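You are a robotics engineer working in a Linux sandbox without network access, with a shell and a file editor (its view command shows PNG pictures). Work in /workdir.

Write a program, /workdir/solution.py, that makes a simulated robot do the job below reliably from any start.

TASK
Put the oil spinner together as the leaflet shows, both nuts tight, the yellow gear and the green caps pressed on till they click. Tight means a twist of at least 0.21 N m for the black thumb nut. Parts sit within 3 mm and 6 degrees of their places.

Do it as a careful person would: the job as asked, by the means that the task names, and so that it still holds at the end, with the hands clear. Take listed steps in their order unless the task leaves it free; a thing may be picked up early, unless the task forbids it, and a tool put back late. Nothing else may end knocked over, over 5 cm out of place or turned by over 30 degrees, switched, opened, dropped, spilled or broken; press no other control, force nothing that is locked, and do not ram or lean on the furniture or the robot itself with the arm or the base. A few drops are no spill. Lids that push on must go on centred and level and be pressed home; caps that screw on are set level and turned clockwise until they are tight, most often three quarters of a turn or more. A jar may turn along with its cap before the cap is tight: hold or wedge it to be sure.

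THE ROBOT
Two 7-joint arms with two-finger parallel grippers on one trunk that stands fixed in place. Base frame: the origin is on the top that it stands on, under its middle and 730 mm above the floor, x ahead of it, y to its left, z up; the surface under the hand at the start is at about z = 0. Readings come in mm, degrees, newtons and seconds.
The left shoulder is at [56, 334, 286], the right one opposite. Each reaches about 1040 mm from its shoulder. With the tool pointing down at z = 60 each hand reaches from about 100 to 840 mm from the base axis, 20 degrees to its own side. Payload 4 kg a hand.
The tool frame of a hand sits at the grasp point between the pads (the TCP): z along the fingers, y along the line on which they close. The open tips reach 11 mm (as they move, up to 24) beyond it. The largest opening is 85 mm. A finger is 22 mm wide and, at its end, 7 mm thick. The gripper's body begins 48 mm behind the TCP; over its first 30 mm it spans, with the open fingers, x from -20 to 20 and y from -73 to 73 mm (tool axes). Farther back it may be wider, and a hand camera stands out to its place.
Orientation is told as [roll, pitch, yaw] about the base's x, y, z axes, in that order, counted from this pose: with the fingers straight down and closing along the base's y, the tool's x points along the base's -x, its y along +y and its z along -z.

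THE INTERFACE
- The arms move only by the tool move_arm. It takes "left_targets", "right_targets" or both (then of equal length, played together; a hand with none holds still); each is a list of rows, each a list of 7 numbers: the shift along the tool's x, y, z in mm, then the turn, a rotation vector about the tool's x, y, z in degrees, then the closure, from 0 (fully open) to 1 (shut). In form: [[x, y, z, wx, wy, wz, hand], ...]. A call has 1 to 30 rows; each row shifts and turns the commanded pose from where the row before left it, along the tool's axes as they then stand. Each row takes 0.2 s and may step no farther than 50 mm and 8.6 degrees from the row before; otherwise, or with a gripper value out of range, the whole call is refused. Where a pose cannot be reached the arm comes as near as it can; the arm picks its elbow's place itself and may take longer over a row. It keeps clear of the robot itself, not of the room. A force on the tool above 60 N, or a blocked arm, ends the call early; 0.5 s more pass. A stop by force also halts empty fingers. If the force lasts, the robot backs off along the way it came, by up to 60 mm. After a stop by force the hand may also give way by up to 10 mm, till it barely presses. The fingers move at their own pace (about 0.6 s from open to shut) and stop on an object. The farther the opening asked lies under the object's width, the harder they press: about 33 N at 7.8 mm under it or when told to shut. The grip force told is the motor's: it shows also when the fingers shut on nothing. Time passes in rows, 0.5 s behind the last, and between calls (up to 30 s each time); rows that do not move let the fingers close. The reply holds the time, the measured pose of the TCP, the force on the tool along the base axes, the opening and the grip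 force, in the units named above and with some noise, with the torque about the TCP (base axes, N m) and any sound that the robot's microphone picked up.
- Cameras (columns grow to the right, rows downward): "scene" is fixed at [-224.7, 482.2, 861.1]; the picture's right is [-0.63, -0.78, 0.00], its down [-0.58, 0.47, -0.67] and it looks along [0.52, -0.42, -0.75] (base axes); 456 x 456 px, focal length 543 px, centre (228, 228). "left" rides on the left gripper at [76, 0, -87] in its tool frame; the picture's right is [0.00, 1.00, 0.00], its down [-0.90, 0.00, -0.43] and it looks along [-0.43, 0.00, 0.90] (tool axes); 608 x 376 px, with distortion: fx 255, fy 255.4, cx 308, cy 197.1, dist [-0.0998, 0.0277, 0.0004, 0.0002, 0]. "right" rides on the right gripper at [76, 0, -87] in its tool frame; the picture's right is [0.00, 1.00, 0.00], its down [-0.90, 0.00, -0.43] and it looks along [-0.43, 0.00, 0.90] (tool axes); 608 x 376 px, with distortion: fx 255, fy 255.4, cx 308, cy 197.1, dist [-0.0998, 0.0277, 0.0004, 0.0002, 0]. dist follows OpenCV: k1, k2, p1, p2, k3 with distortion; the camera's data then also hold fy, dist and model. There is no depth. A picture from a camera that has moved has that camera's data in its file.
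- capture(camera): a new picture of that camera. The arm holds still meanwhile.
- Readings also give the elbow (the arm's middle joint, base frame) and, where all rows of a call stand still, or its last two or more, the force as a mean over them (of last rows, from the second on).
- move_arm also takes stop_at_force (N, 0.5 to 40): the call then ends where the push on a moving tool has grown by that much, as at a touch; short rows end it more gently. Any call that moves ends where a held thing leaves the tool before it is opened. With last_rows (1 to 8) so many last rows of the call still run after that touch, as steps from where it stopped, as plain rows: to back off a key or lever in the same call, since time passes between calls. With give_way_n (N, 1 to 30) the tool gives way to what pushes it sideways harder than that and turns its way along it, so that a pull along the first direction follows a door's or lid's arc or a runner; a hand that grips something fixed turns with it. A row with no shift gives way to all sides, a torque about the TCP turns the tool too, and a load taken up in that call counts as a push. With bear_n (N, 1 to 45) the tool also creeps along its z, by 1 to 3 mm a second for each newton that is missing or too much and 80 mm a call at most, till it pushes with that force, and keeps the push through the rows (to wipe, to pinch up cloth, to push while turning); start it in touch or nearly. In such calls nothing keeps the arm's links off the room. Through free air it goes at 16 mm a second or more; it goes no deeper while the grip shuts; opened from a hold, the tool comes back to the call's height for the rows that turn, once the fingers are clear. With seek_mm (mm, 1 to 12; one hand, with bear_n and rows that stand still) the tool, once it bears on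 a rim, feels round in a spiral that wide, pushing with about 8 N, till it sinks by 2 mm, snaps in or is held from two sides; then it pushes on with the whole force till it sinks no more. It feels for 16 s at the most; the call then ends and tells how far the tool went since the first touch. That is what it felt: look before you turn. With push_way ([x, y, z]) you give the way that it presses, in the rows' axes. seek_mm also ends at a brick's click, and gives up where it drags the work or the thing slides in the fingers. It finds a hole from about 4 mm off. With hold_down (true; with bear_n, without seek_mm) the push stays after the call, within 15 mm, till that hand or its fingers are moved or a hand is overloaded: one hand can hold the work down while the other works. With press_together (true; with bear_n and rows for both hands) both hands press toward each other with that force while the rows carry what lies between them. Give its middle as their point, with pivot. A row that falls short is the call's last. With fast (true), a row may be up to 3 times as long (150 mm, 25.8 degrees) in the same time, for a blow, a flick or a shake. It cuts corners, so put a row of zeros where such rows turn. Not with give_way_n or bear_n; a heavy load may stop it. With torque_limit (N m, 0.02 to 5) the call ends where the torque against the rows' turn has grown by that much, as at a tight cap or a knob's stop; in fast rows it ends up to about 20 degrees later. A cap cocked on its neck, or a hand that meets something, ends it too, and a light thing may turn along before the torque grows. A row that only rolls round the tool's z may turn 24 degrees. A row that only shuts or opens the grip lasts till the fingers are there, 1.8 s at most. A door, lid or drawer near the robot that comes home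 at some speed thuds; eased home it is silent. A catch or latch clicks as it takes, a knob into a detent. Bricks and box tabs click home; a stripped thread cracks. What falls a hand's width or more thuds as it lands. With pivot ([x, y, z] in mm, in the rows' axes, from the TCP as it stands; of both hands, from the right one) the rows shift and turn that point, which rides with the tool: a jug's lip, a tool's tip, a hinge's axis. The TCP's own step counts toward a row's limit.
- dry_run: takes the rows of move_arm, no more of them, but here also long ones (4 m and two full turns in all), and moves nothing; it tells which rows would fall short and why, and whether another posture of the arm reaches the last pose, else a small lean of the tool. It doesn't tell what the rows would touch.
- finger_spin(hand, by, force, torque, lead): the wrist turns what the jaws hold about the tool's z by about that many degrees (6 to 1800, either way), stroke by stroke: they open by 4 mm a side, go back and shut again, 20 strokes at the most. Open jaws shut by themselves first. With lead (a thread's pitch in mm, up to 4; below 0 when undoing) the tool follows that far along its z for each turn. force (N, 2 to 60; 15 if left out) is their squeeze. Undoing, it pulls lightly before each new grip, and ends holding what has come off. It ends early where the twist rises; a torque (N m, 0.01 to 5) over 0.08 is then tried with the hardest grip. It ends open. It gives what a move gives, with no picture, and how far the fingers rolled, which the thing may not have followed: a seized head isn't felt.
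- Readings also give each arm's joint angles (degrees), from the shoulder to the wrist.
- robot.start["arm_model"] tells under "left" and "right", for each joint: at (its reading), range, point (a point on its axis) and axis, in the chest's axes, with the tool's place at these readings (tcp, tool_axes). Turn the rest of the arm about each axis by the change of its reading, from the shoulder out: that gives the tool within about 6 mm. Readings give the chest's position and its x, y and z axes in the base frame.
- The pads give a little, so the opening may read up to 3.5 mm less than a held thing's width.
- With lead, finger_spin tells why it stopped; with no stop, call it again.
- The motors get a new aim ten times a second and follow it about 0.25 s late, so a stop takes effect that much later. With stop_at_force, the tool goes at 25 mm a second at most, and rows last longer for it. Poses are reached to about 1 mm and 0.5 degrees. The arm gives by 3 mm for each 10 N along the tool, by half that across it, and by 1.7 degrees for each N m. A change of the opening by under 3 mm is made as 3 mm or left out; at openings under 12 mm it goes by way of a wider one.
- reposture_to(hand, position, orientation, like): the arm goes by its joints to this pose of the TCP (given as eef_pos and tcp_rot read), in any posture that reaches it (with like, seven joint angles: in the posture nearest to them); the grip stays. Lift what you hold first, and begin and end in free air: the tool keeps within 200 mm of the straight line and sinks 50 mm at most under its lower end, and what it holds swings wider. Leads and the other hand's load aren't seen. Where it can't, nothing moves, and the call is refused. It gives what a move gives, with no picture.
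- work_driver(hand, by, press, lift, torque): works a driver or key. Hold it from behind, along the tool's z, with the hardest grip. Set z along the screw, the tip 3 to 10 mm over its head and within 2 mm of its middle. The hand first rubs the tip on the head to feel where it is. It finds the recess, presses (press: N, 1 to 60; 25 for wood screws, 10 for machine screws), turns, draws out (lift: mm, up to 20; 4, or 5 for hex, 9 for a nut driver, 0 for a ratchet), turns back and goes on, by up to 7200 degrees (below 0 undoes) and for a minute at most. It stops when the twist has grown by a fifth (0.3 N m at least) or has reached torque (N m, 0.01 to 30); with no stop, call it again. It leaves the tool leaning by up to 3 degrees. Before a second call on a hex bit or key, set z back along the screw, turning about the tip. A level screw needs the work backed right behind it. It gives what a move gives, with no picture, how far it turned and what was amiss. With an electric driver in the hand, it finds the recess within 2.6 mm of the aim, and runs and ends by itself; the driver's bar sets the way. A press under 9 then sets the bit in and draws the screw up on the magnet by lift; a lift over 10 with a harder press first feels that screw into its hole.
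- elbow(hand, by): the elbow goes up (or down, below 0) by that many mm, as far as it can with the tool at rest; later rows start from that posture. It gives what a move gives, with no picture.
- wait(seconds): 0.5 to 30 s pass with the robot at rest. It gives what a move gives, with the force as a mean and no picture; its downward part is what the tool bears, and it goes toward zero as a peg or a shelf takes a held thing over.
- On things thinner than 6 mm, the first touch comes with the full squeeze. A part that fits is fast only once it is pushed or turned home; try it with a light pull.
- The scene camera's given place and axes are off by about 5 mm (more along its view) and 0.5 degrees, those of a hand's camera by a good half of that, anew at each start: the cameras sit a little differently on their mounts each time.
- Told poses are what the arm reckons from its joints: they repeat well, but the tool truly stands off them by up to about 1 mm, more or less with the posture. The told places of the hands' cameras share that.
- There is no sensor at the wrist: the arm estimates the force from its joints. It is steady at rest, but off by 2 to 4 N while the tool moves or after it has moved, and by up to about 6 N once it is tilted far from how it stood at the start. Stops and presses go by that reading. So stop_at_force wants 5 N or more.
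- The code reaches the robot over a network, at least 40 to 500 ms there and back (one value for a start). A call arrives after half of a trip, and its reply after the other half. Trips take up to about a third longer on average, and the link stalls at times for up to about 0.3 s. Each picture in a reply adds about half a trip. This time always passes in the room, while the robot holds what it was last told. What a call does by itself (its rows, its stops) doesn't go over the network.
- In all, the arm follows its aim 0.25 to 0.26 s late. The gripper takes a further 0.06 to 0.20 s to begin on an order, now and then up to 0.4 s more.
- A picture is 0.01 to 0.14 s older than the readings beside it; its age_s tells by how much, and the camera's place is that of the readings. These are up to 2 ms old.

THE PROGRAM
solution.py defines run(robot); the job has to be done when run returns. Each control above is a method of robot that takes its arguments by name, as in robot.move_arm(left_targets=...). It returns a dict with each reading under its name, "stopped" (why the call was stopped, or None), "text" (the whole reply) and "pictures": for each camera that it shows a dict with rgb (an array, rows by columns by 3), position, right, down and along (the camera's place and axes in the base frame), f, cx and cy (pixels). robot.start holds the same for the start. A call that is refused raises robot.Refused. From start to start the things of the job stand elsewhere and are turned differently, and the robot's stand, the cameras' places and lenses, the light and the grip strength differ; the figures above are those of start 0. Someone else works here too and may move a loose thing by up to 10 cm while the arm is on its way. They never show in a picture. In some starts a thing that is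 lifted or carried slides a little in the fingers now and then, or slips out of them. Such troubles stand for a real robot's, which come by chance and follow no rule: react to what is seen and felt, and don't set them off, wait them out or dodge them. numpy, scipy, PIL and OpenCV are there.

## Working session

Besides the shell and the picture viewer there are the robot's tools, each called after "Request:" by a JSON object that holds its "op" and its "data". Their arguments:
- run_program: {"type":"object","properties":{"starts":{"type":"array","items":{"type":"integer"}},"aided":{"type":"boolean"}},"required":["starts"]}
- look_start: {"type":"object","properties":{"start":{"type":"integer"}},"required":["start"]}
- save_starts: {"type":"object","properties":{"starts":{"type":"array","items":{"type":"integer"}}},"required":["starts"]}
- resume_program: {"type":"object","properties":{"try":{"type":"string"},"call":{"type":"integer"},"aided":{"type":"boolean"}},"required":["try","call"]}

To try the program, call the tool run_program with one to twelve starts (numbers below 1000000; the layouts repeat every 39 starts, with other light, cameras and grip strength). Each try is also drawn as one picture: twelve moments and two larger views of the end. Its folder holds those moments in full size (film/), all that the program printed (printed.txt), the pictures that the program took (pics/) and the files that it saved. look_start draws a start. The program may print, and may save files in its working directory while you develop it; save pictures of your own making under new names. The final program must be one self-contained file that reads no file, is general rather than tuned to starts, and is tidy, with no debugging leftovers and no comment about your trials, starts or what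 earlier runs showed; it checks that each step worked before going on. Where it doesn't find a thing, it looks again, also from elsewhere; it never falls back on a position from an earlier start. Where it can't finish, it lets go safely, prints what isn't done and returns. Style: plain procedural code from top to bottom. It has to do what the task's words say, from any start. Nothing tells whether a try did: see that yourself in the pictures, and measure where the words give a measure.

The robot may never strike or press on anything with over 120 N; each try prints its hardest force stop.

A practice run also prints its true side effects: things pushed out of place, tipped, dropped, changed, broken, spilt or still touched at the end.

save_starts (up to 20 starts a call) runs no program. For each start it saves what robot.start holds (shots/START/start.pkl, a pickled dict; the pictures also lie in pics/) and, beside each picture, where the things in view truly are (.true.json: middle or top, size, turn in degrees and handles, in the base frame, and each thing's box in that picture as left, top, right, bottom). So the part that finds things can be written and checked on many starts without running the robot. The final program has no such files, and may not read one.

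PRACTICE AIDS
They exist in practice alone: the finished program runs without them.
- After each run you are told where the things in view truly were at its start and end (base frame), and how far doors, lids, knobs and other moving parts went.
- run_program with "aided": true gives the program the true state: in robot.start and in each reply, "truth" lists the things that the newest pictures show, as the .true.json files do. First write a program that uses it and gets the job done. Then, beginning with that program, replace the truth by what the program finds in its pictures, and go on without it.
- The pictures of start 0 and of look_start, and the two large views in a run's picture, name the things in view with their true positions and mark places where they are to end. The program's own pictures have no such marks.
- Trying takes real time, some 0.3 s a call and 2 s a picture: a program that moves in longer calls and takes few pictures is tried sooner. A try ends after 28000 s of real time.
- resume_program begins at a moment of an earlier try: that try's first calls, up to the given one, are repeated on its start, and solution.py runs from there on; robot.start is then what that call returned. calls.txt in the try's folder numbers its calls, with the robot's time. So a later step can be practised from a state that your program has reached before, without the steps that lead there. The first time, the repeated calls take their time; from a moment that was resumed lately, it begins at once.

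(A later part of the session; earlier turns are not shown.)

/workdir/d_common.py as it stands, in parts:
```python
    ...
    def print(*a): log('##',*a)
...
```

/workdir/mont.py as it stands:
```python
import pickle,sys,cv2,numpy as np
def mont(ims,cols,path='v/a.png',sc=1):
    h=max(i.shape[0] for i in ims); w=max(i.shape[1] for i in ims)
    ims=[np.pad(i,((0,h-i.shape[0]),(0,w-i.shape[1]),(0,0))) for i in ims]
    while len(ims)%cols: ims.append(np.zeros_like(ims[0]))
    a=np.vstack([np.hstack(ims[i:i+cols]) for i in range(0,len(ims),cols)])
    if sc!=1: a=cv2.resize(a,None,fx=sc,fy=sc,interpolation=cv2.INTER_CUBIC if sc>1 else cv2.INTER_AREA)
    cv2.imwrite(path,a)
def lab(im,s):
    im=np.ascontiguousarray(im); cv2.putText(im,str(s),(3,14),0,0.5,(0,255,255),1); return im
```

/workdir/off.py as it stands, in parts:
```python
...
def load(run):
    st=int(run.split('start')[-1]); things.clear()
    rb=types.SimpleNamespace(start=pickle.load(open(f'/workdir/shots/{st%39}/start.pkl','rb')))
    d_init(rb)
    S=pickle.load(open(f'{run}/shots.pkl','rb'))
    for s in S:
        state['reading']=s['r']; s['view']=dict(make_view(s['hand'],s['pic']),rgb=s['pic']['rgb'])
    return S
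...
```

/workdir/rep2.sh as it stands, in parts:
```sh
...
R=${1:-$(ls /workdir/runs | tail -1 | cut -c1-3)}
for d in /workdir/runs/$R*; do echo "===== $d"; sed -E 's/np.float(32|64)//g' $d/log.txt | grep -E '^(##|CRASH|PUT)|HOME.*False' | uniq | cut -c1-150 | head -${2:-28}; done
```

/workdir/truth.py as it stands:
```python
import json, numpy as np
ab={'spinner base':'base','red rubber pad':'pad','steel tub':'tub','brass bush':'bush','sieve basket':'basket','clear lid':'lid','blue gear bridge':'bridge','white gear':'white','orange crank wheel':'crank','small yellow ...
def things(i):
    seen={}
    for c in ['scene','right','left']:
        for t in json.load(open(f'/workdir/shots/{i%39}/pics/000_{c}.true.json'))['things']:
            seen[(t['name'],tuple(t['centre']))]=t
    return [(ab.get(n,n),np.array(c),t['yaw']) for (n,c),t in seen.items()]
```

```bash
cd /workdir; cat d_common.py; head -5 runs/044_start315/calls.txt | cut -c1-300
```

```text
# ---- dev only
import pickle, time, builtins
AB={'spinner base':'base','red rubber pad':'pad','steel tub':'tub','brass bush':'bush','sieve basket':'basket','clear lid':'lid','blue gear bridge':'bridge','white gear':'white','orange crank wheel':'crank','small yellow gear':'yellow','black thumb nut':'nut','green axle cap':'cap','leaflet':'leaf'}
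SHOTS=[]; DEV=dict(log=None,n=0)
def d_init(robot):
    state.update(robot=robot, reading=robot.start, held=None, clutter=np.zeros(MAP_SIZE,np.float32), table=np.zeros(MAP_SIZE,bool), whim=0.0, shunned=[], heard='', dice=np.random.default_rng(0))
    state['inspected by']=None; state['big things']=np.zeros(MAP_SIZE,np.float32); read_arms()
def d_truth(tr):
    for t in tr:
        k=AB.get(t['name'])
        if k in SHAPES:
            p=level_pose(t['centre'][0],t['centre'][1],t['foot_top_z'][0],t['yaw'])
            if not any(x['kind']==k and (COUNT[k]==1 or apart(x['pose'],p)<5) for x in things): things.append(dict(kind=k,pose=p,step=None,lost=False,fast=False))
        elif k=='leaf': state['leaf']=t['centre']
def d_stub(lx,ly):
    X,Y=np.meshgrid(MAP_LOW[0]+CELL*np.arange(MAP_SIZE[0]),MAP_LOW[1]+CELL*np.arange(MAP_SIZE[1]),indexing='ij')
    dx=lx-634; room=(X>-110+dx)&(X<745+dx)&(Y<ly+510)&(Y>ly-1190)
    ob=(X>lx-112)&(abs(Y-ly)<215)|(Y<ly-440)&(X>200+dx)
    inside=cv2.distanceTransform((ob|~room).astype(np.uint8),cv2.DIST_L2,5)*CELL
    state['clutter']=np.select([~room,inside>0],[WALL,np.minimum(60+1.8*inside,270)]).astype(np.float32); state['table']=(inside==0)&~under_robot()
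def log(*a):
    if DEV['log']: builtins.print(*a,file=DEV['log'],flush=True)
def d_hook():
    global command, look, print
    DEV['log']=open('log.txt','w'); _command=command; _look=look
    def print(*a): log('##',*a)
    def command(name,**k):
        import sys
        r=_command(name,**k); DEV['n']+=1; DEV['last']=r
        h=k.get('hand') or ('left' if 'left_targets' in k else 'right')
        f=sys._getframe(1); st=[]
        while f and len(st)<4: st.append(f.f_code.co_name); f=f.f_back
        st=[s for s in st if s not in('send_rows','look','_look')]
        if name!='capture':
            extra=[l for l in r['text'].split('\n') if not l.startswith(('t:','left_','right_','chest')) and 'joints allow' not in l]
            if (extra and st[0]!='raise_elbow') or st[0] not in('follow','raise_elbow','reposture') and not(st[0]=='set_fingers' and r[h+'_grasp_force']<3 and not state['held']):
                log(DEV['n'],'t%.0f'%r['t'],'/'.join(st[:2]),h[0],r[h+'_eef_pos'],'F',r[h+'_force'],'op',r[h+'_opening'],r[h+'_grasp_force'],('z=%.1f'%held_pose(h)[2,3] if state['held'] else ''),[e.replace('the force on the tool changed by as much as was asked; the commanded pose now lies on the row\'s line, as far along as the tool got','FORCE')[:200] for e in extra] or '')
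        return r
    def look(cam):
        import sys
        v=_look(cam); r=DEV['last']; tag=sys._getframe(1).f_code.co_name
        SHOTS.append(dict(tag=tag,n=DEV['n'],hand=cam,pic=r['pictures'][cam],r={k:x for k,x in state['reading'].items() if k not in('pictures','text','arm_model','truth')},truth=r.get('truth'),things=pickle.loads(pickle.dumps(things)),held=state['held'] and state['held']['kind'],mounts={h:state[h]['mount'].copy() for h in HANDS}))
        if state['held'] and r.get('truth'):
            k=state['held']['kind']; p=held_pose(cam)
            c=[t for t in r['truth'] if AB.get(t['name'])==k]
            if c:
                t=min(c,key=lambda t:np.hypot(*(t['centre'][:2]-p[:2,3])))
                log('     true-believed',k,((np.array([*t['centre'][:2],t['foot_top_z'][0]])-p[:3,3])@tool(cam)[:3,:3]).round(1),'tilt',t['tilt'])
        return v
def d_dump(): pickle.dump(SHOTS,open('shots.pkl','wb'))

def d_hook2():
    global on_peg, check_hold, inspect, refine_fit, do_step, colour_at, take, matches, how_it_lies, set_down
    _sh,_ch,_in,_rf,_ds,_ca,_tk,_bm,_hl,_sd=on_peg,check_hold,inspect,refine_fit,do_step,colour_at,take,matches,how_it_lies,set_down
    def refine_fit(views,group,*a,**k):
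        _rf(views,group,*a,**k); DEV['fit'].append((group[0]['pose'].copy(),group[0]['support']))
    def colour_at(*a):
        DEV['col']=_ca(*a); return DEV['col']
    def tr(kind,pose):
        c=[t for s in SHOTS[-25:] for t in (s['truth'] or []) if AB.get(t['name'])==kind]
        if COUNT[kind]==2: c=sorted(c[::-1][:8 if len(SHOTS)>45 else None],key=lambda t:np.hypot(*(t['centre'][:2]-pose[:2,3])))[:1]
        return [(t['centre'][:2],t['foot_top_z'][0],t['yaw'],t['tilt']) for t in c[-1:]]
    def on_peg(views,thing,step):
        DEV['fit']=[]; DEV['col']=-1; ok=_sh(views,thing,step)
        log('   HOME',thing['kind'],ok,thing['pose'][2,3].round(1),[(round(s,2),(p[:3,3]-seat_pose(step)[:3,3]).round(1).tolist()) for p,s in DEV['fit']],'col %.2f'%DEV['col'],tr(thing['kind'],thing['pose'])); return ok
    def check_hold(hand,view):
        p0=held_pose(hand); DEV['fit']=[]; DEV['col']=-1; R=tool(hand)[:3,:3]
        try: _ch(hand,view)
        finally: log('     seen-believed',[(round(s,2),((p[:3,3]-p0[:3,3])@R).round(1).tolist()) for p,s in DEV['fit']],'used',((held_pose(hand)[:3,3]-p0[:3,3])@R).round(1),'col %.2f'%DEV['col'])
    def inspect(hand,x):
        v=_in(hand,x); log('   INSPECT',hand,[(t['pose'][:2,3].round(1).tolist(),round(yaw_of(t['pose']),2),round(t['support'],2)) for t in things if t['kind']=='base' or t['kind']=='bridge' and t['step']]); return v
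    def matches(views,kind,places):
        m=_bm(views,kind,places); s,p=(m+[(0,np.eye(4))])[0]
        log('LOCATE',kind,'%.2f'%s,p[:3,3].round().tolist(),round(yaw_of(p)),tr(kind,p),[round(float(x[0]),2) for x in m[1:3]]); return m
    def how_it_lies(views,kind,pose):
        b=_hl(views,kind,pose); DEV['col']=-1; has_its_colour(views,b)
        log('## LIES',kind,len(views),'lean %.0f sup %.2f ev %.0f col %.2f'%(lean_of(b['pose']),b['support'],b['evidence'],DEV['col']),b['pose'][:3,3].round().tolist(),tr(kind,b['pose'])); return b
    def set_down(hand,pose): log('PUT',pose[:3,3].round().tolist(),'lean %.0f'%lean_of(pose)); _sd(hand,pose)
    def do_step(step): log('== STEP',step['kind']); _ds(step)
    def take(thing,way): log('TAKE',thing['kind'],way['hand'],'cost %.1f'%way['cost'],'tilt %.0f'%np.degrees(np.arccos(min(1,-way['in_hand'][2,2]))),'w',way['width'],'open',way['open']); _tk(thing,way)
    DEV['fit']=[]
1 3.0 s move_arm
2 7.8 s reposture_to
3 11.1 s move_arm
4 12.1 s move_arm
5 12.9 s move_arm
```

```bash
cd /workdir; sed -n '116,135p' runs/044_start315/log.txt | cut -c1-600; python3 - <<'E'
import pickle,numpy as np
S=pickle.load(open('runs/044_start315/shots.pkl','rb'))
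for s in S:
    if 440<s['n']<620:
        r=s['r'];h=s['hand']
        print(s['n'],s['tag'],h,r[h+'_eef_pos'],r[h+'_tcp_rot'],r[h+'_joint angles'],r[h+'_elbow'],[(t['centre'],t['yaw']) for t in s['truth'] if t['name']=='leaflet'])
E
sed -n '455,485p' runs/044_start315/calls.txt; grep -h "leant" runs/04[0-4]*/log.txt | cut -c1-250; grep -l "leant" runs/0*/log.txt
```

```text
== STEP bridge
TAKE bridge left cost 0.6 tilt 0 w 32 open 46.0
467 t768 follow/settle l [533.0, 568.0, 77.2] F [1.5, 1.1, 0.9] op 46.0 0.0  ['left hand out of reach, approached as far as the arm can: row 22 (row 22: joint 7 at its end (1 is at the shoulder); short by 1.0 mm and 9.0 degrees)', 'the left upper arm leant on something, up to 18 N']
## gear bridge: the left hand did not arrive (out of reach)
468 t769 set_fingers/recover l [533.8, 566.5, 76.7] F [1.3, 0.8, 1.6] op 54.0 0.0  ['the left upper arm leant on something, up to 15 N']
469 t771 follow/rise l [531.9, 566.4, 124.5] F [2.4, 1.0, 1.4] op 54.0 0.0  ['the left upper arm leant on something, up to 12 N']
== STEP bridge
   INSPECT left [([309.4, 195.4], -88.81, np.float64(0.68))]
TAKE bridge left cost 1.0 tilt 0 w 32 open 46.0
495 t827 lower/take l [533.7, 566.4, 28.5] F [1.3, 1.1, 1.7] op 46.0 0.2  
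500 t832 set_fingers/take l [534.6, 566.1, 25.3] F [1.1, 0.8, 1.0] op 31.9 29.3  
     true-believed bridge [93.8  0.2 21. ] tilt 5
     seen-believed [(np.float64(0.58), [-0.6, -0.2, 0.7]), (np.float64(0.56), [-1.1, -0.3, 1.2]), (np.float64(0.34), [0.7, -0.3, 7.1])] used [0. 0. 0.] col -1.00
503 t840 follow/travel l [267.5, 296.5, 195.0] F [2.0, 0.4, 0.3] op 22.9 0.0 z=169.7 ['stopped in row 29 (left hand): the held thing left the tool; the commanded pose is now the measured one']
## gear bridge: the left hand did not arrive (stopped in row 29 (left hand): the held thing left the tool; the commanded pose is now the measured one)
504 t841 set_fingers/let_go l [267.5, 296.6, 194.8] F [1.9, 0.1, 0.0] op 44.1 0.0 z=169.5 
LOCATE bridge 0.77 [395.0, 403.0, 0.0] -159 [([395.0, 402.0], 0.0, -159.0, 0)] [0.28, 0.11]
## LIES bridge 3 lean 0 sup 0.68 ev 200 col 0.94 [395.0, 403.0, 0.0] [([395.0, 402.0], 0.0, -159.0, 0)]
== STEP bridge
   INSPECT left [([308.7, 194.8], -88.5, np.float64(0.67))]
442 take left [499.3, -99.6, 66.6] [0.2, -0.1, 134.8] [48.6, 54.3, 9.5, 65.6, -9.1, 60.9, 6.6] [290.9, 76.9, 530.0] []
444 bring_over left [308.8, 224.4, 194.8] [-0.2, 0.0, 151.3] [38.0, 3.6, 16.0, 126.4, -1.1, 50.1, 7.4] [85.9, 316.9, 705.9] [([635.0, 210.0, 133.0], -90.0)]
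455 views_from left [284.1, 223.9, 215.1] [0.1, -0.3, -178.8] [40.2, -1.5, 15.2, 126.8, 0.2, 54.8, -26.3] [56.8, 340.0, 706.9] [([635.0, 210.0, 133.0], -90.0)]
460 views_from left [333.5, 224.3, 214.7] [-0.1, -0.4, 1.5] [29.7, 4.4, 9.4, 120.8, -0.8, 54.4, 158.6] [92.0, 318.2, 704.8] [([635.0, 210.0, 133.0], -90.0)]
465 take left [564.6, 539.2, 75.7] [0.0, -0.2, 149.7] [-14.5, 45.9, 14.1, 83.2, -12.6, 52.6, 62.6] [351.9, 410.9, 578.1] [([635.0, 210.0, 133.0], -90.0)]
481 views_from left [333.8, 195.8, 214.9] [-0.4, 0.1, 1.1] [-10.7, 9.5, -40.9, 117.4, 7.1, 55.4, 145.1] [123.0, 348.8, 700.9] [([561.0, 288.0, 133.0], -120.0)]
486 views_from left [284.1, 193.8, 215.2] [-0.1, 0.2, -179.1] [5.6, 1.5, -25.9, 123.9, 1.0, 54.6, -33.0] [68.8, 334.9, 706.9] [([561.0, 288.0, 133.0], -120.0)]
489 take left [531.3, 566.0, 73.3] [0.2, 0.2, 150.2] [-32.9, 44.4, -10.1, 87.1, 9.0, 49.4, 49.5] [304.0, 494.0, 587.0] [([561.0, 288.0, 133.0], -120.0)]
502 take left [533.5, 566.0, 54.5] [-0.1, 0.5, 149.8] [-32.7, 46.1, -9.9, 87.9, 9.4, 46.5, 49.5] [312.0, 498.0, 578.0] [([560.0, 287.0, 133.0], -120.0)]
508 views_from left [276.8, 275.4, 279.7] [0.0, -0.1, 112.6] [-21.1, -10.4, -28.4, 119.6, -5.2, 69.7, 62.4] [-16.0, 307.0, 699.0] [([474.0, 66.0, 133.0], -86.0)]
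514 views_from left [282.3, 316.1, 280.5] [0.0, 0.0, -127.5] [-46.0, -12.3, -38.7, 119.4, -8.1, 70.4, -41.8] [-10.0, 268.2, 696.0] [([474.0, 66.0, 133.0], -86.0)]
518 views_from left [263.7, 321.2, 280.1] [0.2, 0.2, -82.5] [-43.6, -15.5, -33.6, 121.7, -8.7, 71.2, -83.8] [-28.0, 254.8, 690.2] [([474.0, 66.0, 133.0], -86.0)]
521 views_from left [391.2, 426.4, 97.2] [-0.1, 0.0, -82.5] [-37.8, 27.6, -28.5, 121.6, 22.1, 35.9, -103.6] [208.0, 453.1, 660.0] [([474.0, 66.0, 133.0], -86.0)]
529 views_from left [376.2, 388.5, 97.7] [-0.2, 0.0, 37.7] [-20.6, 22.8, -12.5, 126.3, 8.9, 31.6, 143.8] [210.1, 392.1, 673.9] [([474.0, 66.0, 133.0], -86.0)]
533 views_from left [417.1, 393.7, 98.0] [-0.2, 0.0, 157.4] [5.5, 26.3, 20.9, 120.0, -15.3, 36.1, 48.4] [248.1, 318.2, 661.8] [([474.0, 66.0, 133.0], -86.0)]
536 views_from left [285.8, 200.8, 215.0] [0.0, 0.1, 166.3] [46.7, 0.0, 17.3, 125.4, 0.0, 54.5, -15.6] [64.9, 333.1, 707.0] [([474.0, 66.0, 133.0], -86.0)]
540 views_from left [333.8, 195.7, 215.6] [-0.3, 0.1, 1.3] [33.1, 6.1, 8.4, 118.7, -1.5, 55.2, 154.7] [100.8, 310.1, 704.0] [([474.0, 66.0, 133.0], -86.0)]
547 take left [394.7, 401.9, 75.4] [0.2, -0.2, -158.5] [-2.5, 27.2, 13.2, 124.5, -12.6, 29.7, 3.8] [253.1, 344.2, 658.9] [([474.0, 66.0, 133.0], -86.0)]
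560 take left [396.0, 402.6, 55.7] [-0.2, 0.1, -158.9] [-3.2, 30.1, 12.0, 125.3, -13.4, 25.7, 4.6] [272.1, 346.9, 649.0] [([474.0, 66.0, 133.0], -86.0)]
562 bring_over left [308.6, 194.6, 187.7] [-0.3, 0.1, -88.7] [39.3, 6.3, 12.2, 124.9, -1.9, 49.2, -117.1] [99.9, 304.0, 703.9] [([474.0, 66.0, 133.0], -86.0)]
572 views_from left [282.8, 193.7, 214.3] [-0.1, 0.2, -178.3] [36.0, 0.5, 4.6, 125.0, 0.2, 54.4, -33.3] [66.9, 332.3, 707.0] [([474.0, 66.0, 133.0], -86.0)]
577 views_from left [333.8, 194.9, 215.3] [0.1, 0.0, 1.6] [22.1, 6.6, -4.4, 118.1, 0.7, 55.4, 151.5] [106.2, 317.2, 704.1] [([474.0, 66.0, 133.0], -86.0)]
586 take left [482.7, 363.2, 77.9] [-0.2, -0.1, -15.0] [7.8, 34.1, 18.1, 109.4, -16.5, 38.9, -144.7] [295.8, 304.0, 633.2] [([490.0, 76.0, 133.0], -90.0)]
591 views_from left [460.2, 369.4, 279.6] [0.3, 0.0, -14.9] [12.5, 14.7, 23.3, 95.5, -5.9, 70.9, -153.0] [168.2, 312.0, 692.0] [([490.0, 76.0, 133.0], -90.0)]
596 views_from left [488.9, 341.2, 279.7] [-0.3, 0.0, 105.1] [-14.9, 19.0, -18.3, 89.8, 6.3, 71.9, 70.5] [189.1, 370.2, 684.1] [([490.0, 76.0, 133.0], -90.0)]
600 views_from left [500.0, 380.4, 280.0] [0.0, 0.1, -135.1] [-2.2, 19.6, 6.2, 87.5, -2.1, 72.9, -36.2] [202.1, 341.1, 682.0] [([490.0, 76.0, 133.0], -90.0)]
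603 views_from left [427.6, 295.9, 76.3] [0.0, 0.1, -135.1] [6.1, 29.1, 1.3, 119.4, -1.0, 31.5, -49.0] [264.0, 313.0, 654.1] [([512.0, 77.0, 133.0], -96.0)]
611 views_from left [386.6, 271.0, 76.2] [-0.2, 0.2, 15.0] [-3.8, 27.7, -17.9, 125.5, 16.4, 29.1, 138.4] [253.1, 349.1, 658.9] [([512.0, 77.0, 133.0], -96.0)]
615 views_from left [431.5, 265.8, 77.0] [-0.1, 0.1, 149.5] [17.7, 29.6, 10.9, 118.3, -9.9, 32.8, 30.6] [260.8, 272.1, 650.8] [([512.0, 77.0, 133.0], -96.0)]
619 views_from left [371.1, 280.2, 319.6] [-0.5, 0.0, -99.3] [36.3, 1.1, 28.2, 103.3, -0.5, 76.2, -88.7] [72.9, 327.9, 706.1] [([512.0, 77.0, 133.0], -96.0)]
455 742.4 s capture
456 745.5 s move_arm
457 748.5 s move_arm
458 749.3 s move_arm
459 750.1 s move_arm
460 750.2 s capture
461 754.2 s move_arm
462 758.0 s move_arm
463 759.5 s elbow
464 760.3 s move_arm
465 760.4 s capture
466 761.9 s move_arm
467 767.6 s move_arm
468 768.9 s move_arm
469 770.6 s move_arm
470 772.0 s move_arm
471 788.1 s reposture_to
472 791.2 s move_arm
473 792.1 s elbow
474 795.0 s move_arm
475 796.2 s elbow
476 799.0 s move_arm
477 800.2 s elbow
478 802.8 s move_arm
479 804.9 s elbow
480 806.1 s move_arm
481 806.2 s capture
482 809.1 s move_arm
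483 811.9 s move_arm
484 812.7 s move_arm
485 813.5 s move_arm
467 t768 follow/settle l [533.0, 568.0, 77.2] F [1.5, 1.1, 0.9] op 46.0 0.0  ['left hand out of reach, approached as far as the arm can: row 22 (row 22: joint 7 at its end (1 is at the shoulder); short by 1.0 mm and 9.0 degrees)', 'the left upper arm
468 t769 set_fingers/recover l [533.8, 566.5, 76.7] F [1.3, 0.8, 1.6] op 54.0 0.0  ['the left upper arm leant on something, up to 15 N']
469 t771 follow/rise l [531.9, 566.4, 124.5] F [2.4, 1.0, 1.4] op 54.0 0.0  ['the left upper arm leant on something, up to 12 N']
runs/039_start211/log.txt
runs/044_start315/log.txt
```

```bash
cd /workdir; python3 - <<'E'
import pickle,numpy as np,cv2
S=pickle.load(open('runs/044_start315/shots.pkl','rb'))
ims=[]
for s in S:
    b=[(t['centre'],t['yaw'],t['tilt']) for t in s['truth'] if t['name']=='blue gear bridge']
    if s['n']<510 and s['n']>95 and b: print(s['n'],s['tag'],b,[ (t['pose'][:2,3].round(1),round(np.degrees(np.arctan2(t['pose'][1,0],t['pose'][0,0])))) for t in s['things'] if t['kind']=='bridge'])
    if s['n'] in (465,489): ims.append(s['pic']['rgb'])
cv2.imwrite('v/a.png',np.hstack(ims)[...,::-1])
E
grep -h leant runs/039_start211/log.txt | cut -c1-400; cat off.py
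```

```text
96 views_from [([420.0, 212.0, 19.0], -90.0, 0)] [(array([414.6, 214.2]), -90)]
99 take [([420.0, 212.0, 19.0], -90.0, 0)] [(array([414.6, 214.2]), -90)]
112 take [([420.0, 212.0, 49.0], -90.0, 0)] [(array([420.2, 213.1]), -90)]
123 views_from [([564.0, 541.0, 19.0], 150.0, 0)] [(array([563.9, 540.1]), 150)]
128 views_from [([564.0, 541.0, 19.0], 150.0, 0)] [(array([563.9, 540.1]), 150)]
132 take [([564.0, 541.0, 19.0], 150.0, 0)] [(array([563.9, 540.1]), 150)]
145 take [([564.0, 541.0, 19.0], 150.0, 0)] [(array([563.9, 540.1]), 150)]
148 bring_over [([564.0, 541.0, 19.0], 150.0, 0)] [(array([563.9, 540.1]), 150)]
159 views_from [([564.0, 541.0, 19.0], 150.0, 0)] [(array([563.9, 540.1]), 150)]
164 views_from [([564.0, 541.0, 19.0], 150.0, 0)] [(array([563.9, 540.1]), 150)]
171 take [([564.0, 541.0, 19.0], 150.0, 0)] [(array([563.9, 540.1]), 150)]
183 take [([564.0, 541.0, 19.0], 150.0, 0)] [(array([563.9, 540.1]), 150)]
186 bring_over [([564.0, 541.0, 19.0], 150.0, 0)] [(array([563.9, 540.1]), 150)]
197 views_from [([564.0, 541.0, 19.0], 150.0, 0)] [(array([563.9, 540.1]), 150)]
202 views_from [([564.0, 541.0, 19.0], 150.0, 0)] [(array([563.9, 540.1]), 150)]
208 take [([564.0, 541.0, 19.0], 150.0, 0)] [(array([563.9, 540.1]), 150)]
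226 views_from [([564.0, 541.0, 19.0], 150.0, 0)] [(array([563.9, 540.1]), 150)]
230 views_from [([564.0, 541.0, 19.0], 150.0, 0)] [(array([563.9, 540.1]), 150)]
235 views_from [([564.0, 541.0, 19.0], 150.0, 0)] [(array([563.9, 540.1]), 150)]
238 views_from [([564.0, 541.0, 19.0], 150.0, 0)] [(array([563.9, 540.1]), 150)]
242 views_from [([564.0, 541.0, 19.0], 150.0, 0)] [(array([563.9, 540.1]), 150)]
246 views_from [([564.0, 541.0, 19.0], 150.0, 0)] [(array([563.9, 540.1]), 150)]
249 take [([564.0, 541.0, 19.0], 150.0, 0)] [(array([563.9, 540.1]), 150)]
262 take [([564.0, 541.0, 19.0], 150.0, 0)] [(array([563.9, 540.1]), 150)]
269 views_from [([564.0, 541.0, 19.0], 150.0, 0)] [(array([563.9, 540.1]), 150)]
274 views_from [([564.0, 541.0, 19.0], 150.0, 0)] [(array([563.9, 540.1]), 150)]
277 take [([564.0, 541.0, 19.0], 150.0, 0)] [(array([563.9, 540.1]), 150)]
290 take [([564.0, 541.0, 19.0], 150.0, 0)] [(array([563.9, 540.1]), 150)]
299 views_from [([564.0, 541.0, 19.0], 150.0, 0)] [(array([563.9, 540.1]), 150)]
304 views_from [([564.0, 541.0, 19.0], 150.0, 0)] [(array([563.9, 540.1]), 150)]
310 views_from [([564.0, 541.0, 19.0], 150.0, 0)] [(array([563.9, 540.1]), 150)]
315 views_from [([564.0, 541.0, 19.0], 150.0, 0)] [(array([563.9, 540.1]), 150)]
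322 views_from [([564.0, 541.0, 19.0], 150.0, 0)] [(array([563.9, 540.1]), 150)]
326 views_from [([564.0, 541.0, 19.0], 150.0, 0)] [(array([563.9, 540.1]), 150)]
331 views_from [([564.0, 541.0, 19.0], 150.0, 0)] [(array([563.9, 540.1]), 150)]
335 views_from [([564.0, 541.0, 19.0], 150.0, 0)] [(array([563.9, 540.1]), 150)]
338 views_from [([564.0, 541.0, 19.0], 150.0, 0)] [(array([563.9, 540.1]), 150)]
343 views_from [([564.0, 541.0, 19.0], 150.0, 0)] [(array([563.9, 540.1]), 150)]
349 views_from [([564.0, 541.0, 19.0], 150.0, 0)] [(array([563.9, 540.1]), 150)]
354 views_from [([564.0, 541.0, 19.0], 150.0, 0)] [(array([563.9, 540.1]), 150)]
357 take [([564.0, 541.0, 19.0], 150.0, 0)] [(array([563.9, 540.1]), 150)]
370 take [([564.0, 541.0, 19.0], 150.0, 0)] [(array([563.9, 540.1]), 150)]
372 bring_over [([564.0, 541.0, 19.0], 150.0, 0)] [(array([563.9, 540.1]), 150)]
382 views_from [([564.0, 541.0, 19.0], 150.0, 0)] [(array([563.9, 540.1]), 150)]
387 views_from [([564.0, 541.0, 19.0], 150.0, 0)] [(array([563.9, 540.1]), 150)]
394 take [([564.0, 541.0, 19.0], 150.0, 0)] [(array([563.9, 540.1]), 150)]
407 take [([613.0, 518.0, 19.0], 150.0, 0)] [(array([563.9, 540.1]), 150)]
409 bring_over [([613.0, 518.0, 19.0], 150.0, 0)] [(array([563.9, 540.1]), 150)]
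419 views_from [([613.0, 518.0, 19.0], 150.0, 0)] [(array([563.9, 540.1]), 150)]
424 views_from [([613.0, 518.0, 19.0], 150.0, 0)] [(array([563.9, 540.1]), 150)]
429 take [([613.0, 518.0, 19.0], 150.0, 0)] [(array([563.9, 540.1]), 150)]
442 take [([613.0, 518.0, 19.0], 150.0, 0)] [(array([563.9, 540.1]), 150)]
444 bring_over [([613.0, 518.0, 19.0], 150.0, 0)] [(array([563.9, 540.1]), 150)]
455 views_from [([613.0, 518.0, 19.0], 150.0, 0)] [(array([563.9, 540.1]), 150)]
460 views_from [([613.0, 518.0, 19.0], 150.0, 0)] [(array([563.9, 540.1]), 150)]
465 take [([613.0, 518.0, 19.0], 150.0, 0)] [(array([563.9, 540.1]), 150)]
481 views_from [([614.0, 519.0, 19.0], 150.0, 0)] [(array([533.4, 565.6]), -30)]
486 views_from [([614.0, 519.0, 19.0], 150.0, 0)] [(array([533.4, 565.6]), -30)]
489 take [([614.0, 519.0, 19.0], 150.0, 0)] [(array([533.4, 565.6]), -30)]
502 take [([614.0, 519.0, 40.0], 150.0, 5)] [(array([533.8, 566.2]), -30)]
508 views_from [([395.0, 402.0, 19.0], -159.0, 0)] [(array([267.1, 297.5]), -67)]
600 t1125 follow/travel l [432.4, 461.6, 101.8] F [-1.0, 0.9, -0.3] op 27.9 19.5 z=78.1 ['the left wrist leant on something, up to 9 N']
601 t1126 follow/travel l [436.9, 461.1, 78.2] F [-3.0, 0.0, 0.1] op 27.9 19.6 z=54.3 ['the left wrist leant on something, up to 48 N', 'hardest press of base, trunk or arm so far: 35 N', 'stops so far: 1', 'stopped in row 2 (left hand): the arm was blocked (hand on something outside); the commanded pose is now the measured one']
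602 t1129 follow/travel l [436.1, 461.1, 85.8] F [-1.0, 0.2, -0.6] op 27.9 19.1 z=61.9 ['the left wrist leant on something, up to 56 N', 'hardest press of base, trunk or arm so far: 35 N', 'stops so far: 2', 'stopped in row 6 (left hand): the arm was blocked; the commanded pose is now the measured one']
603 t1132 follow/travel l [434.4, 460.1, 80.9] F [-1.4, 1.5, -0.8] op 27.9 19.6 z=57.1 ['the left wrist leant on something, up to 24 N', 'hardest press of base, trunk or arm so far: 35 N', 'stops so far: 3', 'stopped in row 6 (left hand): the arm was blocked (hand on something outside); the commanded pose is now the measured one']
604 t1134 follow/travel l [436.4, 459.0, 77.5] F [-1.6, 1.3, -0.1] op 27.9 19.0 z=53.5 ['the left wrist leant on something, up to 19 N', 'hardest press of base, trunk or arm so far: 35 N', 'stops so far: 4, the hardest at 60 N', 'stopped in row 6 (left hand): the force on the tool passed its limit at 60 N (the readings are from after the stop); the commanded pose is now the measured one']
605 t1137 follow/travel l [458.8, 459.7, 107.1] F [-2.6, 0.4, 0.1] op 27.9 19.0 z=83.2 ['the left wrist leant on something, up to 32 N', 'hardest press of base, trunk or arm so far: 35 N', 'stops so far: 5, the hardest at 60 N', 'stopped in row 6 (left hand): the arm was blocked (hand on something outside); the commanded pose is now the measured one']
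606 t1139 follow/travel l [457.6, 459.1, 107.3] F [-1.2, 1.4, 0.2] op 27.9 18.9 z=83.5 ['the left wrist leant on something, up to 45 N', 'hardest press of base, trunk or arm so far: 35 N', 'stops so far: 6, the hardest at 60 N', 'stopped in row 4 (left hand): the arm was blocked (hand on something outside); the commanded pose is now the measured one']
607 t1141 follow/travel l [458.2, 460.1, 104.1] F [-2.5, 1.2, -0.6] op 27.9 19.6 z=80.2 ['the left wrist leant on something, up to 56 N', 'hardest press of base, trunk or arm so far: 47 N', 'stops so far: 7, the hardest at 60 N', 'stopped in row 4 (left hand): the arm was blocked (hand on something outside); the commanded pose is now the measured one']
608 t1143 follow/travel l [459.0, 460.0, 106.0] F [-1.3, 1.4, -0.1] op 27.9 19.3 z=82.1 ['the left wrist leant on something, up to 43 N', 'hardest press of base, trunk or arm so far: 47 N', 'stops so far: 8, the hardest at 60 N', 'stopped in row 4 (left hand): the arm was blocked (hand on something outside); the commanded pose is now the measured one']
609 t1147 follow/travel l [370.4, 280.2, 319.7] F [-0.5, 0.9, -0.8] op 27.9 19.4 z=294.8 ['the left wrist leant on something, up to 11 N', 'hardest press of base, trunk or arm so far: 47 N', 'stops so far: 8, the hardest at 60 N']
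# offline harness
import glob,pickle,sys,types
import numpy as np, cv2
from mont import mont, lab
np.set_printoptions(suppress=True,precision=2,linewidth=170)
import os
for f in sorted(glob.glob('/workdir/src/p*.py'))+['/workdir/d_common.py']: exec(compile(open(f).read(),f,'exec'))
import truth as TR
def load(run):
    st=int(run.split('start')[-1]); things.clear()
    rb=types.SimpleNamespace(start=pickle.load(open(f'/workdir/shots/{st%39}/start.pkl','rb')))
    d_init(rb)
    S=pickle.load(open(f'{run}/shots.pkl','rb'))
    for s in S:
        state['reading']=s['r']; s['view']=dict(make_view(s['hand'],s['pic']),rgb=s['pic']['rgb'])
    return S
def truth_things(S):
    things.clear()
    for s in S:
        if s.get('truth'): d_truth(s['truth'])
    for t in things: t['true']=t['pose'].copy()
def overlay(view,group,c=None,w=70,sc=3):
    if c is None: c=project(view,carry(group[0]['pose'],[0,0,8.]))
    M=np.array([[sc,0,(w-c[0])*sc],[0,sc,(w-c[1])*sc]],float)
    im=cv2.warpAffine(view['rgb'][...,::-1].astype(np.uint8),M,(2*w*sc,2*w*sc),flags=cv2.INTER_CUBIC)
    for t in group:
        s=scan_edges(view,t,3)
        if s:
            for p in s['pixels']: cv2.circle(im,tuple(np.round((M@[*p,1])*16).astype(int)),14,(0,255,0) if t['kind']!='cap' else (255,0,255),-1,cv2.LINE_AA,4)
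    return im

def restore(s):
    things[:]=pickle.loads(pickle.dumps(s['things'])); state['reading']=s['r']
    for h in HANDS: state[h]['mount']=s['mounts'][h]
    state['held']=None
    for t in things:
        if 'in_hand' in t: t['hold']=dict(in_hand=t['in_hand'],width=GRIPS[t['kind']][0])
    if s['held']:
        state['held']=t=min((t for t in things if t['kind']==s['held'] and 'hold' in t and not t['step']),key=lambda t:0 if COUNT[t['kind']]==1 else -t['pose'][2,3]); t['pose']=held_pose(s['hand'])
def true_of(s,kind): return [(t['centre'],t['foot_top_z'],t['yaw'],t['tilt']) for t in s['truth'] if AB.get(t['name'])==kind]
def replay_survey(S):
    V=[s['view'] for s in S if s['tag']=='views_from' and not s['things']]
    things.clear()
    for n in range(2,len(V)+1): map_clutter(V[:n])
    return V
def map_image(V=[]):
    H=height_map(); im=cv2.applyColorMap(np.clip(H*0.9,0,255).astype(np.uint8),cv2.COLORMAP_JET); im[H==0]=255; im[H>800]=90
    for v in V:
        i,j=cells(v['tool'][:3,3]); a,b=cells(eye_pose(v)[:3,3]); cv2.circle(im,(int(j),int(i)),6,(0,0,0),-1); cv2.line(im,(int(j),int(i)),(int(b),int(a)),(0,0,0),2)
    return im[::-1,::-1][60:,:]
def replay_to(S,s):
    V=replay_survey(S); restore(next(x for x in S if len(x['things'])>=14)); map_clutter(V); restore(s); return V
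```

View /workdir/v/a.png

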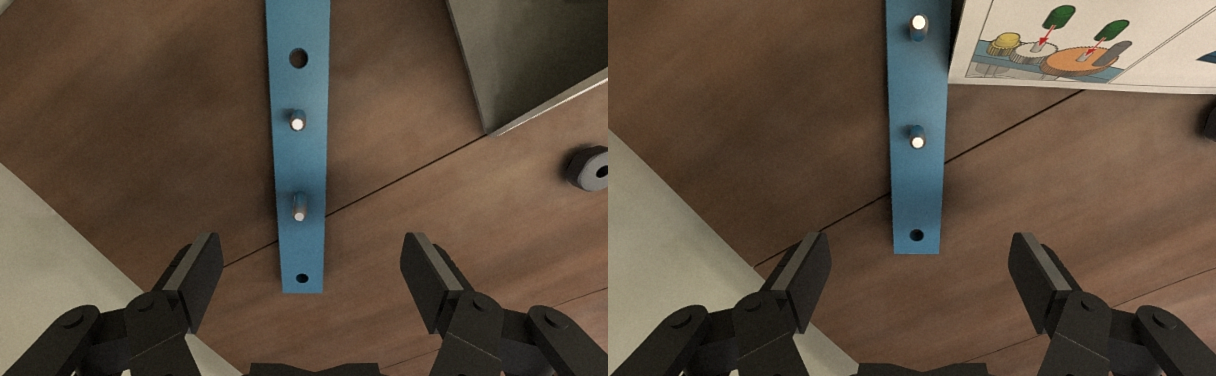

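```bash
cd /workdir; sed -E 's/np.float(32|64)//g' runs/044_start317/log.txt | sed -n '14,60p' | cut -c1-260; echo; sed -E 's/np.float(32|64)//g' runs/044_start314/log.txt | grep -B12 -A16 "not home" | cut -c1-220
```

```text
LOCATE cap 0.43 [381.0, 123.0, -0.0] 0 [([382.0, 125.0], 0.0, 173.0, 0)] [0.06, 0.06]
87 t192 follow/travel r [406.8, 281.1, 198.9] F [1.1, -0.4, 0.2] op 85.1 0.1  ['right hand out of reach, approached as far as the arm can: row 29 (row 29: joint 4 at its end (1 is at the shoulder); short by 9.0 mm and 0.0 degrees)']
## red pad: the right hand did not arrive (out of reach)
89 t194 follow/rise r [406.6, 280.1, 208.4] F [0.2, 0.0, -0.7] op 85.1 0.0  ['right hand out of reach, approached as far as the arm can: row 2 (row 2: joint 4 at its end (1 is at the shoulder); short by 11.0 mm and 0.0 degrees)']
## red pad: the right hand did not arrive (out of reach)
TAKE nut left cost 5.7 tilt 10 w 30 open 44.0
125 t269 lower/take l [456.0, 340.1, 32.9] F [-1.1, -0.4, 0.0] op 44.5 0.0  
130 t274 set_fingers/take l [456.6, 340.2, 29.8] F [-0.5, 0.6, -0.6] op 28.8 20.1  
     true-believed nut [-1.1 -0.7  0.5] tilt 0
     seen-believed [((0.72), [-0.1, -0.4, -0.2]), ((0.71), [-1.1, -0.5, 1.0]), ((0.37), [1.5, -0.1, 9.1])] used [0. 0. 0.] col -1.00
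PUT [444.0, 516.0, 0.0] lean 0
134 t282 lower/set_down l [441.5, 517.6, 29.8] F [-0.1, 1.9, -0.1] op 28.5 19.4 z=-0.0 ['stopped in row 15 (left hand): FORCE']
135 t283 set_fingers/let_go l [441.5, 517.6, 29.7] F [0.1, 1.9, -0.6] op 41.6 0.0 z=-0.1 
TAKE nut right cost 11.1 tilt 20 w 30 open 44.0
157 t321 lower/take r [160.7, 369.8, 32.9] F [0.3, -0.5, -1.8] op 44.0 0.2  
162 t326 set_fingers/take r [160.4, 369.4, 30.4] F [-0.6, 2.1, -1.1] op 30.1 24.6  
     true-believed nut [-0.3  0.9  0.7] tilt 0
     seen-believed [((0.71), [0.3, -0.1, 0.5]), ((0.71), [-0.6, -0.1, 1.5]), ((0.23), [-0.4, 0.0, 7.8])] used [0. 0. 0.] col -1.00
PUT [204.0, 84.0, 0.0] lean 0
169 t338 lower/set_down r [204.1, 92.3, 29.8] F [1.3, -0.6, -0.7] op 30.1 24.3 z=-0.6 ['stopped in row 16 (right hand): FORCE']
170 t339 set_fingers/let_go r [204.1, 92.3, 29.7] F [1.2, -0.7, -1.3] op 41.9 0.1 z=-0.7 
== STEP pad
   INSPECT right [([298.4, 309.3], -84.33, (0.68))]
TAKE pad right cost 11.9 tilt 8 w 56 open 70.0
186 t364 lower/take r [25.2, 183.6, 25.0] F [0.9, -2.3, -2.0] op 70.4 0.1  
191 t368 set_fingers/take r [24.9, 183.6, 24.0] F [0.5, -1.9, 0.7] op 52.8 13.9  
     true-believed pad [-0.6  0.8  0.7] tilt 0
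     seen-believed [((0.6), [-0.3, 0.1, 1.3]), ((0.61), [-1.1, 0.1, 2.2]), ((0.37), [0.7, 0.1, 10.6])] used [0. 0. 0.] col -1.00
     true-believed pad [-0.8  0.7  0.7] tilt 0
     seen-believed [((0.68), [-1.4, -0.2, 1.1]), ((0.72), [-2.3, -0.3, 2.2]), ((0.37), [0.1, -0.2, 10.4])] used [-2.3 -0.3  2.2] col -1.00
201 t385 lower/slide_on r [295.9, 333.8, 56.4] F [0.4, 1.0, 0.4] op 55.7 20.3 z=30.5 
202 t389 lower/slide_on r [295.8, 333.6, 37.7] F [1.0, 0.8, 0.5] op 55.7 20.4 z=11.9 ['stopped in row 15 (right hand): FORCE']
203 t390 set_fingers/let_go r [295.7, 333.4, 37.4] F [0.3, 0.3, -0.4] op 68.8 0.0 z=11.6 
   INSPECT right [([298.6, 309.3], -84.39, (0.67))]
   HOME pad True 14.0 [((0.71), [-0.5, -0.8, -0.7]), ((0.69), [-0.5, -0.6, 0.4]), ((0.63), [-0.4, -0.2, 2.8])] col 0.96 [([295.0, 337.0], 14.0, 179.0, 0)]
== STEP tub
   INSPECT left [([297.3, 309.2], -84.06, (0.66))]
TAKE tub left cost 0.9 tilt 0 w 3 open 23.0
234 t442 lower/take l [232.5, 562.6, 80.0] F [0.1, 0.3, 0.4] op 23.7 0.2  
239 t446 set_fingers/take l [232.8, 562.6, 77.3] F [-0.2, -0.9, -0.6] op 4.0 22.3  
     true-believed tub [0.1 1.2 1.1] tilt 1
     seen-believed [((0.58), [-0.2, -0.1, 1.2]), ((0.57), [0.2, -0.1, 1.5]), ((0.23), [0.4, -0.0, 7.0])] used [0. 0. 0.] col -1.00
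     true-believed tub [1.4 1.4 1.2] tilt 1
     seen-believed [((0.55), [0.4, 0.0, 1.3]), ((0.59), [0.2, -0.1, 2.1]), ((0.25), [0.5, 0.0, 6.9])] used [0. 0. 0.] col -1.00
247 t464 lower/slide_on l [335.2, 282.3, 108.4] F [0.6, -0.4, -2.3] op 4.0 22.0 z=30.7 
248 t466 lower/slide_on l [335.3, 281.4, 101.4] F [-1.4, 0.4, -2.3] op 4.0 21.9 z=23.9 ['stopped in row 8 (left hand): FORCE']
249 t468 set_fingers/let_go l [335.4, 281.4, 101.4] F [-0.8, -0.1, -0.8] op 16.0 0.2 z=23.9 

217 t417 lower/take r [267.6, 323.6, 80.0] F [0.7, -0.9, -1.4] op 22.9 0.0  
222 t422 set_fingers/take r [267.5, 324.2, 77.3] F [-0.9, 0.2, -1.9] op 2.3 27.2  
     true-believed tub [2.9 1.4 2.8] tilt 1
     seen-believed [((0.45), [0.0, 0.3, 0.8]), ((0.49), [1.4, 0.2, 1.8]), ((0.22), [0.4, -0.2, 6.4])] used [0. 0. 0.] col -1.00
     true-believed tub [3.5 1.4 2. ] tilt 0
     seen-believed [((0.44), [0.5, 0.3, 1.5]), ((0.47), [0.5, 0.0, 1.9]), ((0.21), [0.3, -0.2, 6.5])] used [0. 0. 0.] col -1.00
232 t441 lower/slide_on r [351.0, 45.7, 116.9] F [-1.4, -0.7, -3.5] op 2.3 26.9 z=40.3 ['stopped in row 28 (right hand): FORCE']
233 t442 lower/slide_on r [352.1, 45.6, 116.1] F [0.1, -1.6, -0.9] op 2.3 27.0 z=40.1 ['stopped in row 6 (right hand): FORCE']
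234 t448 slide_on/put_on r [349.3, 44.0, 100.7] F [-1.8, 1.7, -3.4] op 2.3 27.0 z=24.6 ['the right tool went since the first touch: [-1.9, -1.6, -15.5]', 'stopped in row 2 (right hand): it sank and bears again, or is hel
235 t449 set_fingers/let_go r [349.3, 44.0, 100.6] F [-0.9, 0.1, -1.6] op 14.7 0.0 z=23.9 
   INSPECT right [([301.3, 65.4], -89.5, (0.64))]
   HOME tub True 25.8 [((0.74), [0.8, -0.4, 1.8]), ((0.73), [0.7, -0.3, 2.3]), ((0.54), [0.6, -0.3, 4.7])] col 0.96 [([301.0, 95.0], 24.0, -33.0, 0)]
## steel tub: the steel tub is not home
== STEP tub
   INSPECT right [([301.3, 65.6], -89.51, (0.64))]
TAKE tub right cost 0.5 tilt 0 w 3 open 23.0
263 t484 lower/take r [370.4, 95.0, 105.6] F [-1.1, -0.3, -2.4] op 22.9 0.2  
268 t489 set_fingers/take r [370.0, 94.3, 103.1] F [-2.6, -0.3, -1.5] op 2.1 25.9  
     true-believed tub [0.6 0.8 4.2] tilt 1
     seen-believed [((0.56), [-0.8, 0.2, 1.6]), ((0.6), [0.3, 0.1, 2.6]), ((0.41), [-1.2, 0.0, 4.0])] used [0. 0. 0.] col -1.00
     true-believed tub [1.6 1.8 3.3] tilt 0
     seen-believed [((0.55), [0.1, 0.1, 2.5]), ((0.56), [0.5, 0.0, 2.9]), ((0.41), [-0.8, -0.1, 4.2])] used [0. 0. 0.] col -1.00
277 t502 lower/slide_on r [367.2, 76.3, 107.7] F [-1.4, -0.2, -3.7] op 2.1 26.9 z=30.6 
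278 t504 lower/slide_on r [367.3, 76.4, 103.3] F [-1.9, -0.6, -2.5] op 2.1 26.5 z=26.3 ['stopped in row 7 (right hand): FORCE']
279 t506 set_fingers/let_go r [367.4, 76.4, 103.2] F [-0.3, -0.7, -1.2] op 14.7 0.1 z=26.2 
   INSPECT right [([301.2, 65.6], -89.52, (0.63))]
   HOME tub True 24.0 [((0.74), [1.0, -0.1, 1.7]), ((0.74), [0.9, 0.0, 2.3]), ((0.59), [0.7, -0.1, 4.0])] col 0.96 [([301.0, 95.0], 24.0, -48.0, 0)]
== STEP bush
   INSPECT left [([302.0, 66.0], -89.45, (0.63))]
```

```bash
cd /workdir; sed -E 's/np.float(32|64)//g' runs/044_start317/log.txt | grep -A32 -m1 "== STEP bridge" | cut -c1-220; python3 - <<'E'
import pickle,numpy as np,cv2
S=pickle.load(open('runs/044_start317/shots.pkl','rb'))
last=None
for s in S:
    b=[(t['centre'],t['yaw'],t['tilt']) for t in s['truth'] if t['name']=='blue gear bridge']
    if b and b!=last: print(s['n'],s['tag'],b,[ (t['pose'][:3,3].round(1),round(np.degrees(np.arctan2(t['pose'][1,0],t['pose'][0,0])))) for t in s['things'] if t['kind']=='bridge']); last=b
E
```

```text
== STEP bridge
TAKE bridge left cost 7.3 tilt 0 w 8 open 22.0
## gear bridge: the gear bridge is not where it was
LOCATE bridge 0.64 [392.0, 339.0, 0.0] -90 [([393.0, 339.0], 0.0, -90.0, 0)] [0.29, 0.1]
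## LIES bridge 3 lean 0 sup 0.64 ev 145 col 0.68 [392.0, 339.0, 0.0] [([393.0, 339.0], 0.0, -90.0, 0)]
== STEP bridge
TAKE bridge left cost 15.9 tilt 0 w 8 open 22.0
406 t739 lower/take l [392.6, 287.9, 44.1] F [-0.2, 0.2, 0.7] op 22.1 0.0  
411 t743 set_fingers/take l [392.0, 287.3, 41.0] F [-1.3, -0.4, -1.6] op 8.0 25.1  
     true-believed bridge [ 0.3 -0.1  4. ] tilt 1
     seen-believed [((0.72), [0.6, 0.3, 0.2]), ((0.72), [0.5, 0.3, 0.3]), ((0.37), [1.5, -0.1, 8.7])] used [0. 0. 0.] col -1.00
PUT [444.0, 252.0, 0.0] lean 0
418 t757 lower/set_down l [443.3, 302.4, 49.1] F [0.5, 2.0, 0.9] op 8.0 25.2 z=9.3 ['stopped in row 12 (left hand): FORCE']
419 t758 set_fingers/let_go l [444.1, 302.5, 47.7] F [1.1, 1.0, -0.5] op 19.5 0.1 z=6.9 
## LIES bridge 3 lean 115 sup 0.20 ev -108 col 0.07 [446.0, 218.0, 20.0] [([427.0, 253.0], 0.0, 71.0, 4)]
## gear bridge: the gear bridge is not where it was
LOCATE bridge 0.72 [426.0, 253.0, 0.0] 70 [([427.0, 253.0], 0.0, 71.0, 4)] [0.11, 0.11]
## LIES bridge 3 lean 4 sup 0.66 ev 186 col 0.90 [426.0, 252.0, 9.0] [([427.0, 253.0], 0.0, 71.0, 4)]
== STEP bridge
TAKE bridge left cost 1.5 tilt 0 w 32 open 46.0
472 t881 lower/take l [426.5, 254.8, 37.1] F [-0.3, 0.7, 1.2] op 46.1 0.1  
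477 t886 set_fingers/take l [427.1, 254.2, 34.1] F [-0.7, 0.5, -0.3] op 32.0 21.2  
     true-believed bridge [2.  0.4 9.3] tilt 4
     seen-believed [((0.66), [0.2, -0.3, -0.4]), ((0.58), [0.9, -0.2, 1.4]), ((0.56), [0.6, -0.2, 1.9])] used [0. 0. 0.] col -1.00
PUT [492.0, 12.0, 0.0] lean 0
485 t905 lower/set_down l [491.5, 10.5, 25.3] F [0.8, -0.9, -3.5] op 32.0 21.2 z=0.3 ['stopped in row 17 (left hand): FORCE']
486 t906 set_fingers/let_go l [491.6, 10.4, 25.6] F [0.3, -0.8, 0.5] op 44.8 0.2 z=0.6 
## LIES bridge 3 lean 0 sup 0.64 ev 154 col 0.95 [491.0, 11.0, 0.0] [([492.0, 10.0], 0.0, -150.0, 0)]
   INSPECT left [([297.3, 309.0], -84.04, (0.62))]
TAKE bridge left cost 1.8 tilt 0 w 32 open 46.0
518 t972 lower/take l [492.0, 10.7, 28.6] F [-0.1, 0.5, -0.3] op 45.6 0.0  
523 t976 set_fingers/take l [491.0, 10.6, 25.5] F [-1.3, -0.1, 0.3] op 32.0 21.9  
     true-believed bridge [ 0.5 -0.1  0.2] tilt 0
8 views_from [([405.0, 311.0, 19.0], -90.0, 0)] []
119 take [([393.0, 339.0, 19.0], -90.0, 0)] [(array([404.8, 311.4,   0. ]), -90)]
413 take [([393.0, 338.0, 48.0], -90.0, 1)] [(array([392.4, 338.7,   0. ]), -90)]
423 views_from [([427.0, 253.0, 28.0], 71.0, 4)] [(array([444. , 252.1,   0. ]), 90)]
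479 take [([427.0, 254.0, 58.0], 71.0, 4)] [(array([426.1, 252.8,   9.2]), 71)]
490 views_from [([492.0, 10.0, 19.0], -150.0, 0)] [(array([491.9,  11.9,   0. ]), -150)]
525 take [([491.0, 11.0, 49.0], -150.0, 0)] [(array([491.8,  10.7,   0. ]), -150)]
528 bring_over [([298.0, 308.0, 181.0], -84.0, 0)] [(array([490.7,  11.4,  30.5]), -150)]
538 views_from [([297.0, 309.0, 141.0], -84.0, 0)] [(array([297.1, 308.5, 122. ]), -84)]
```

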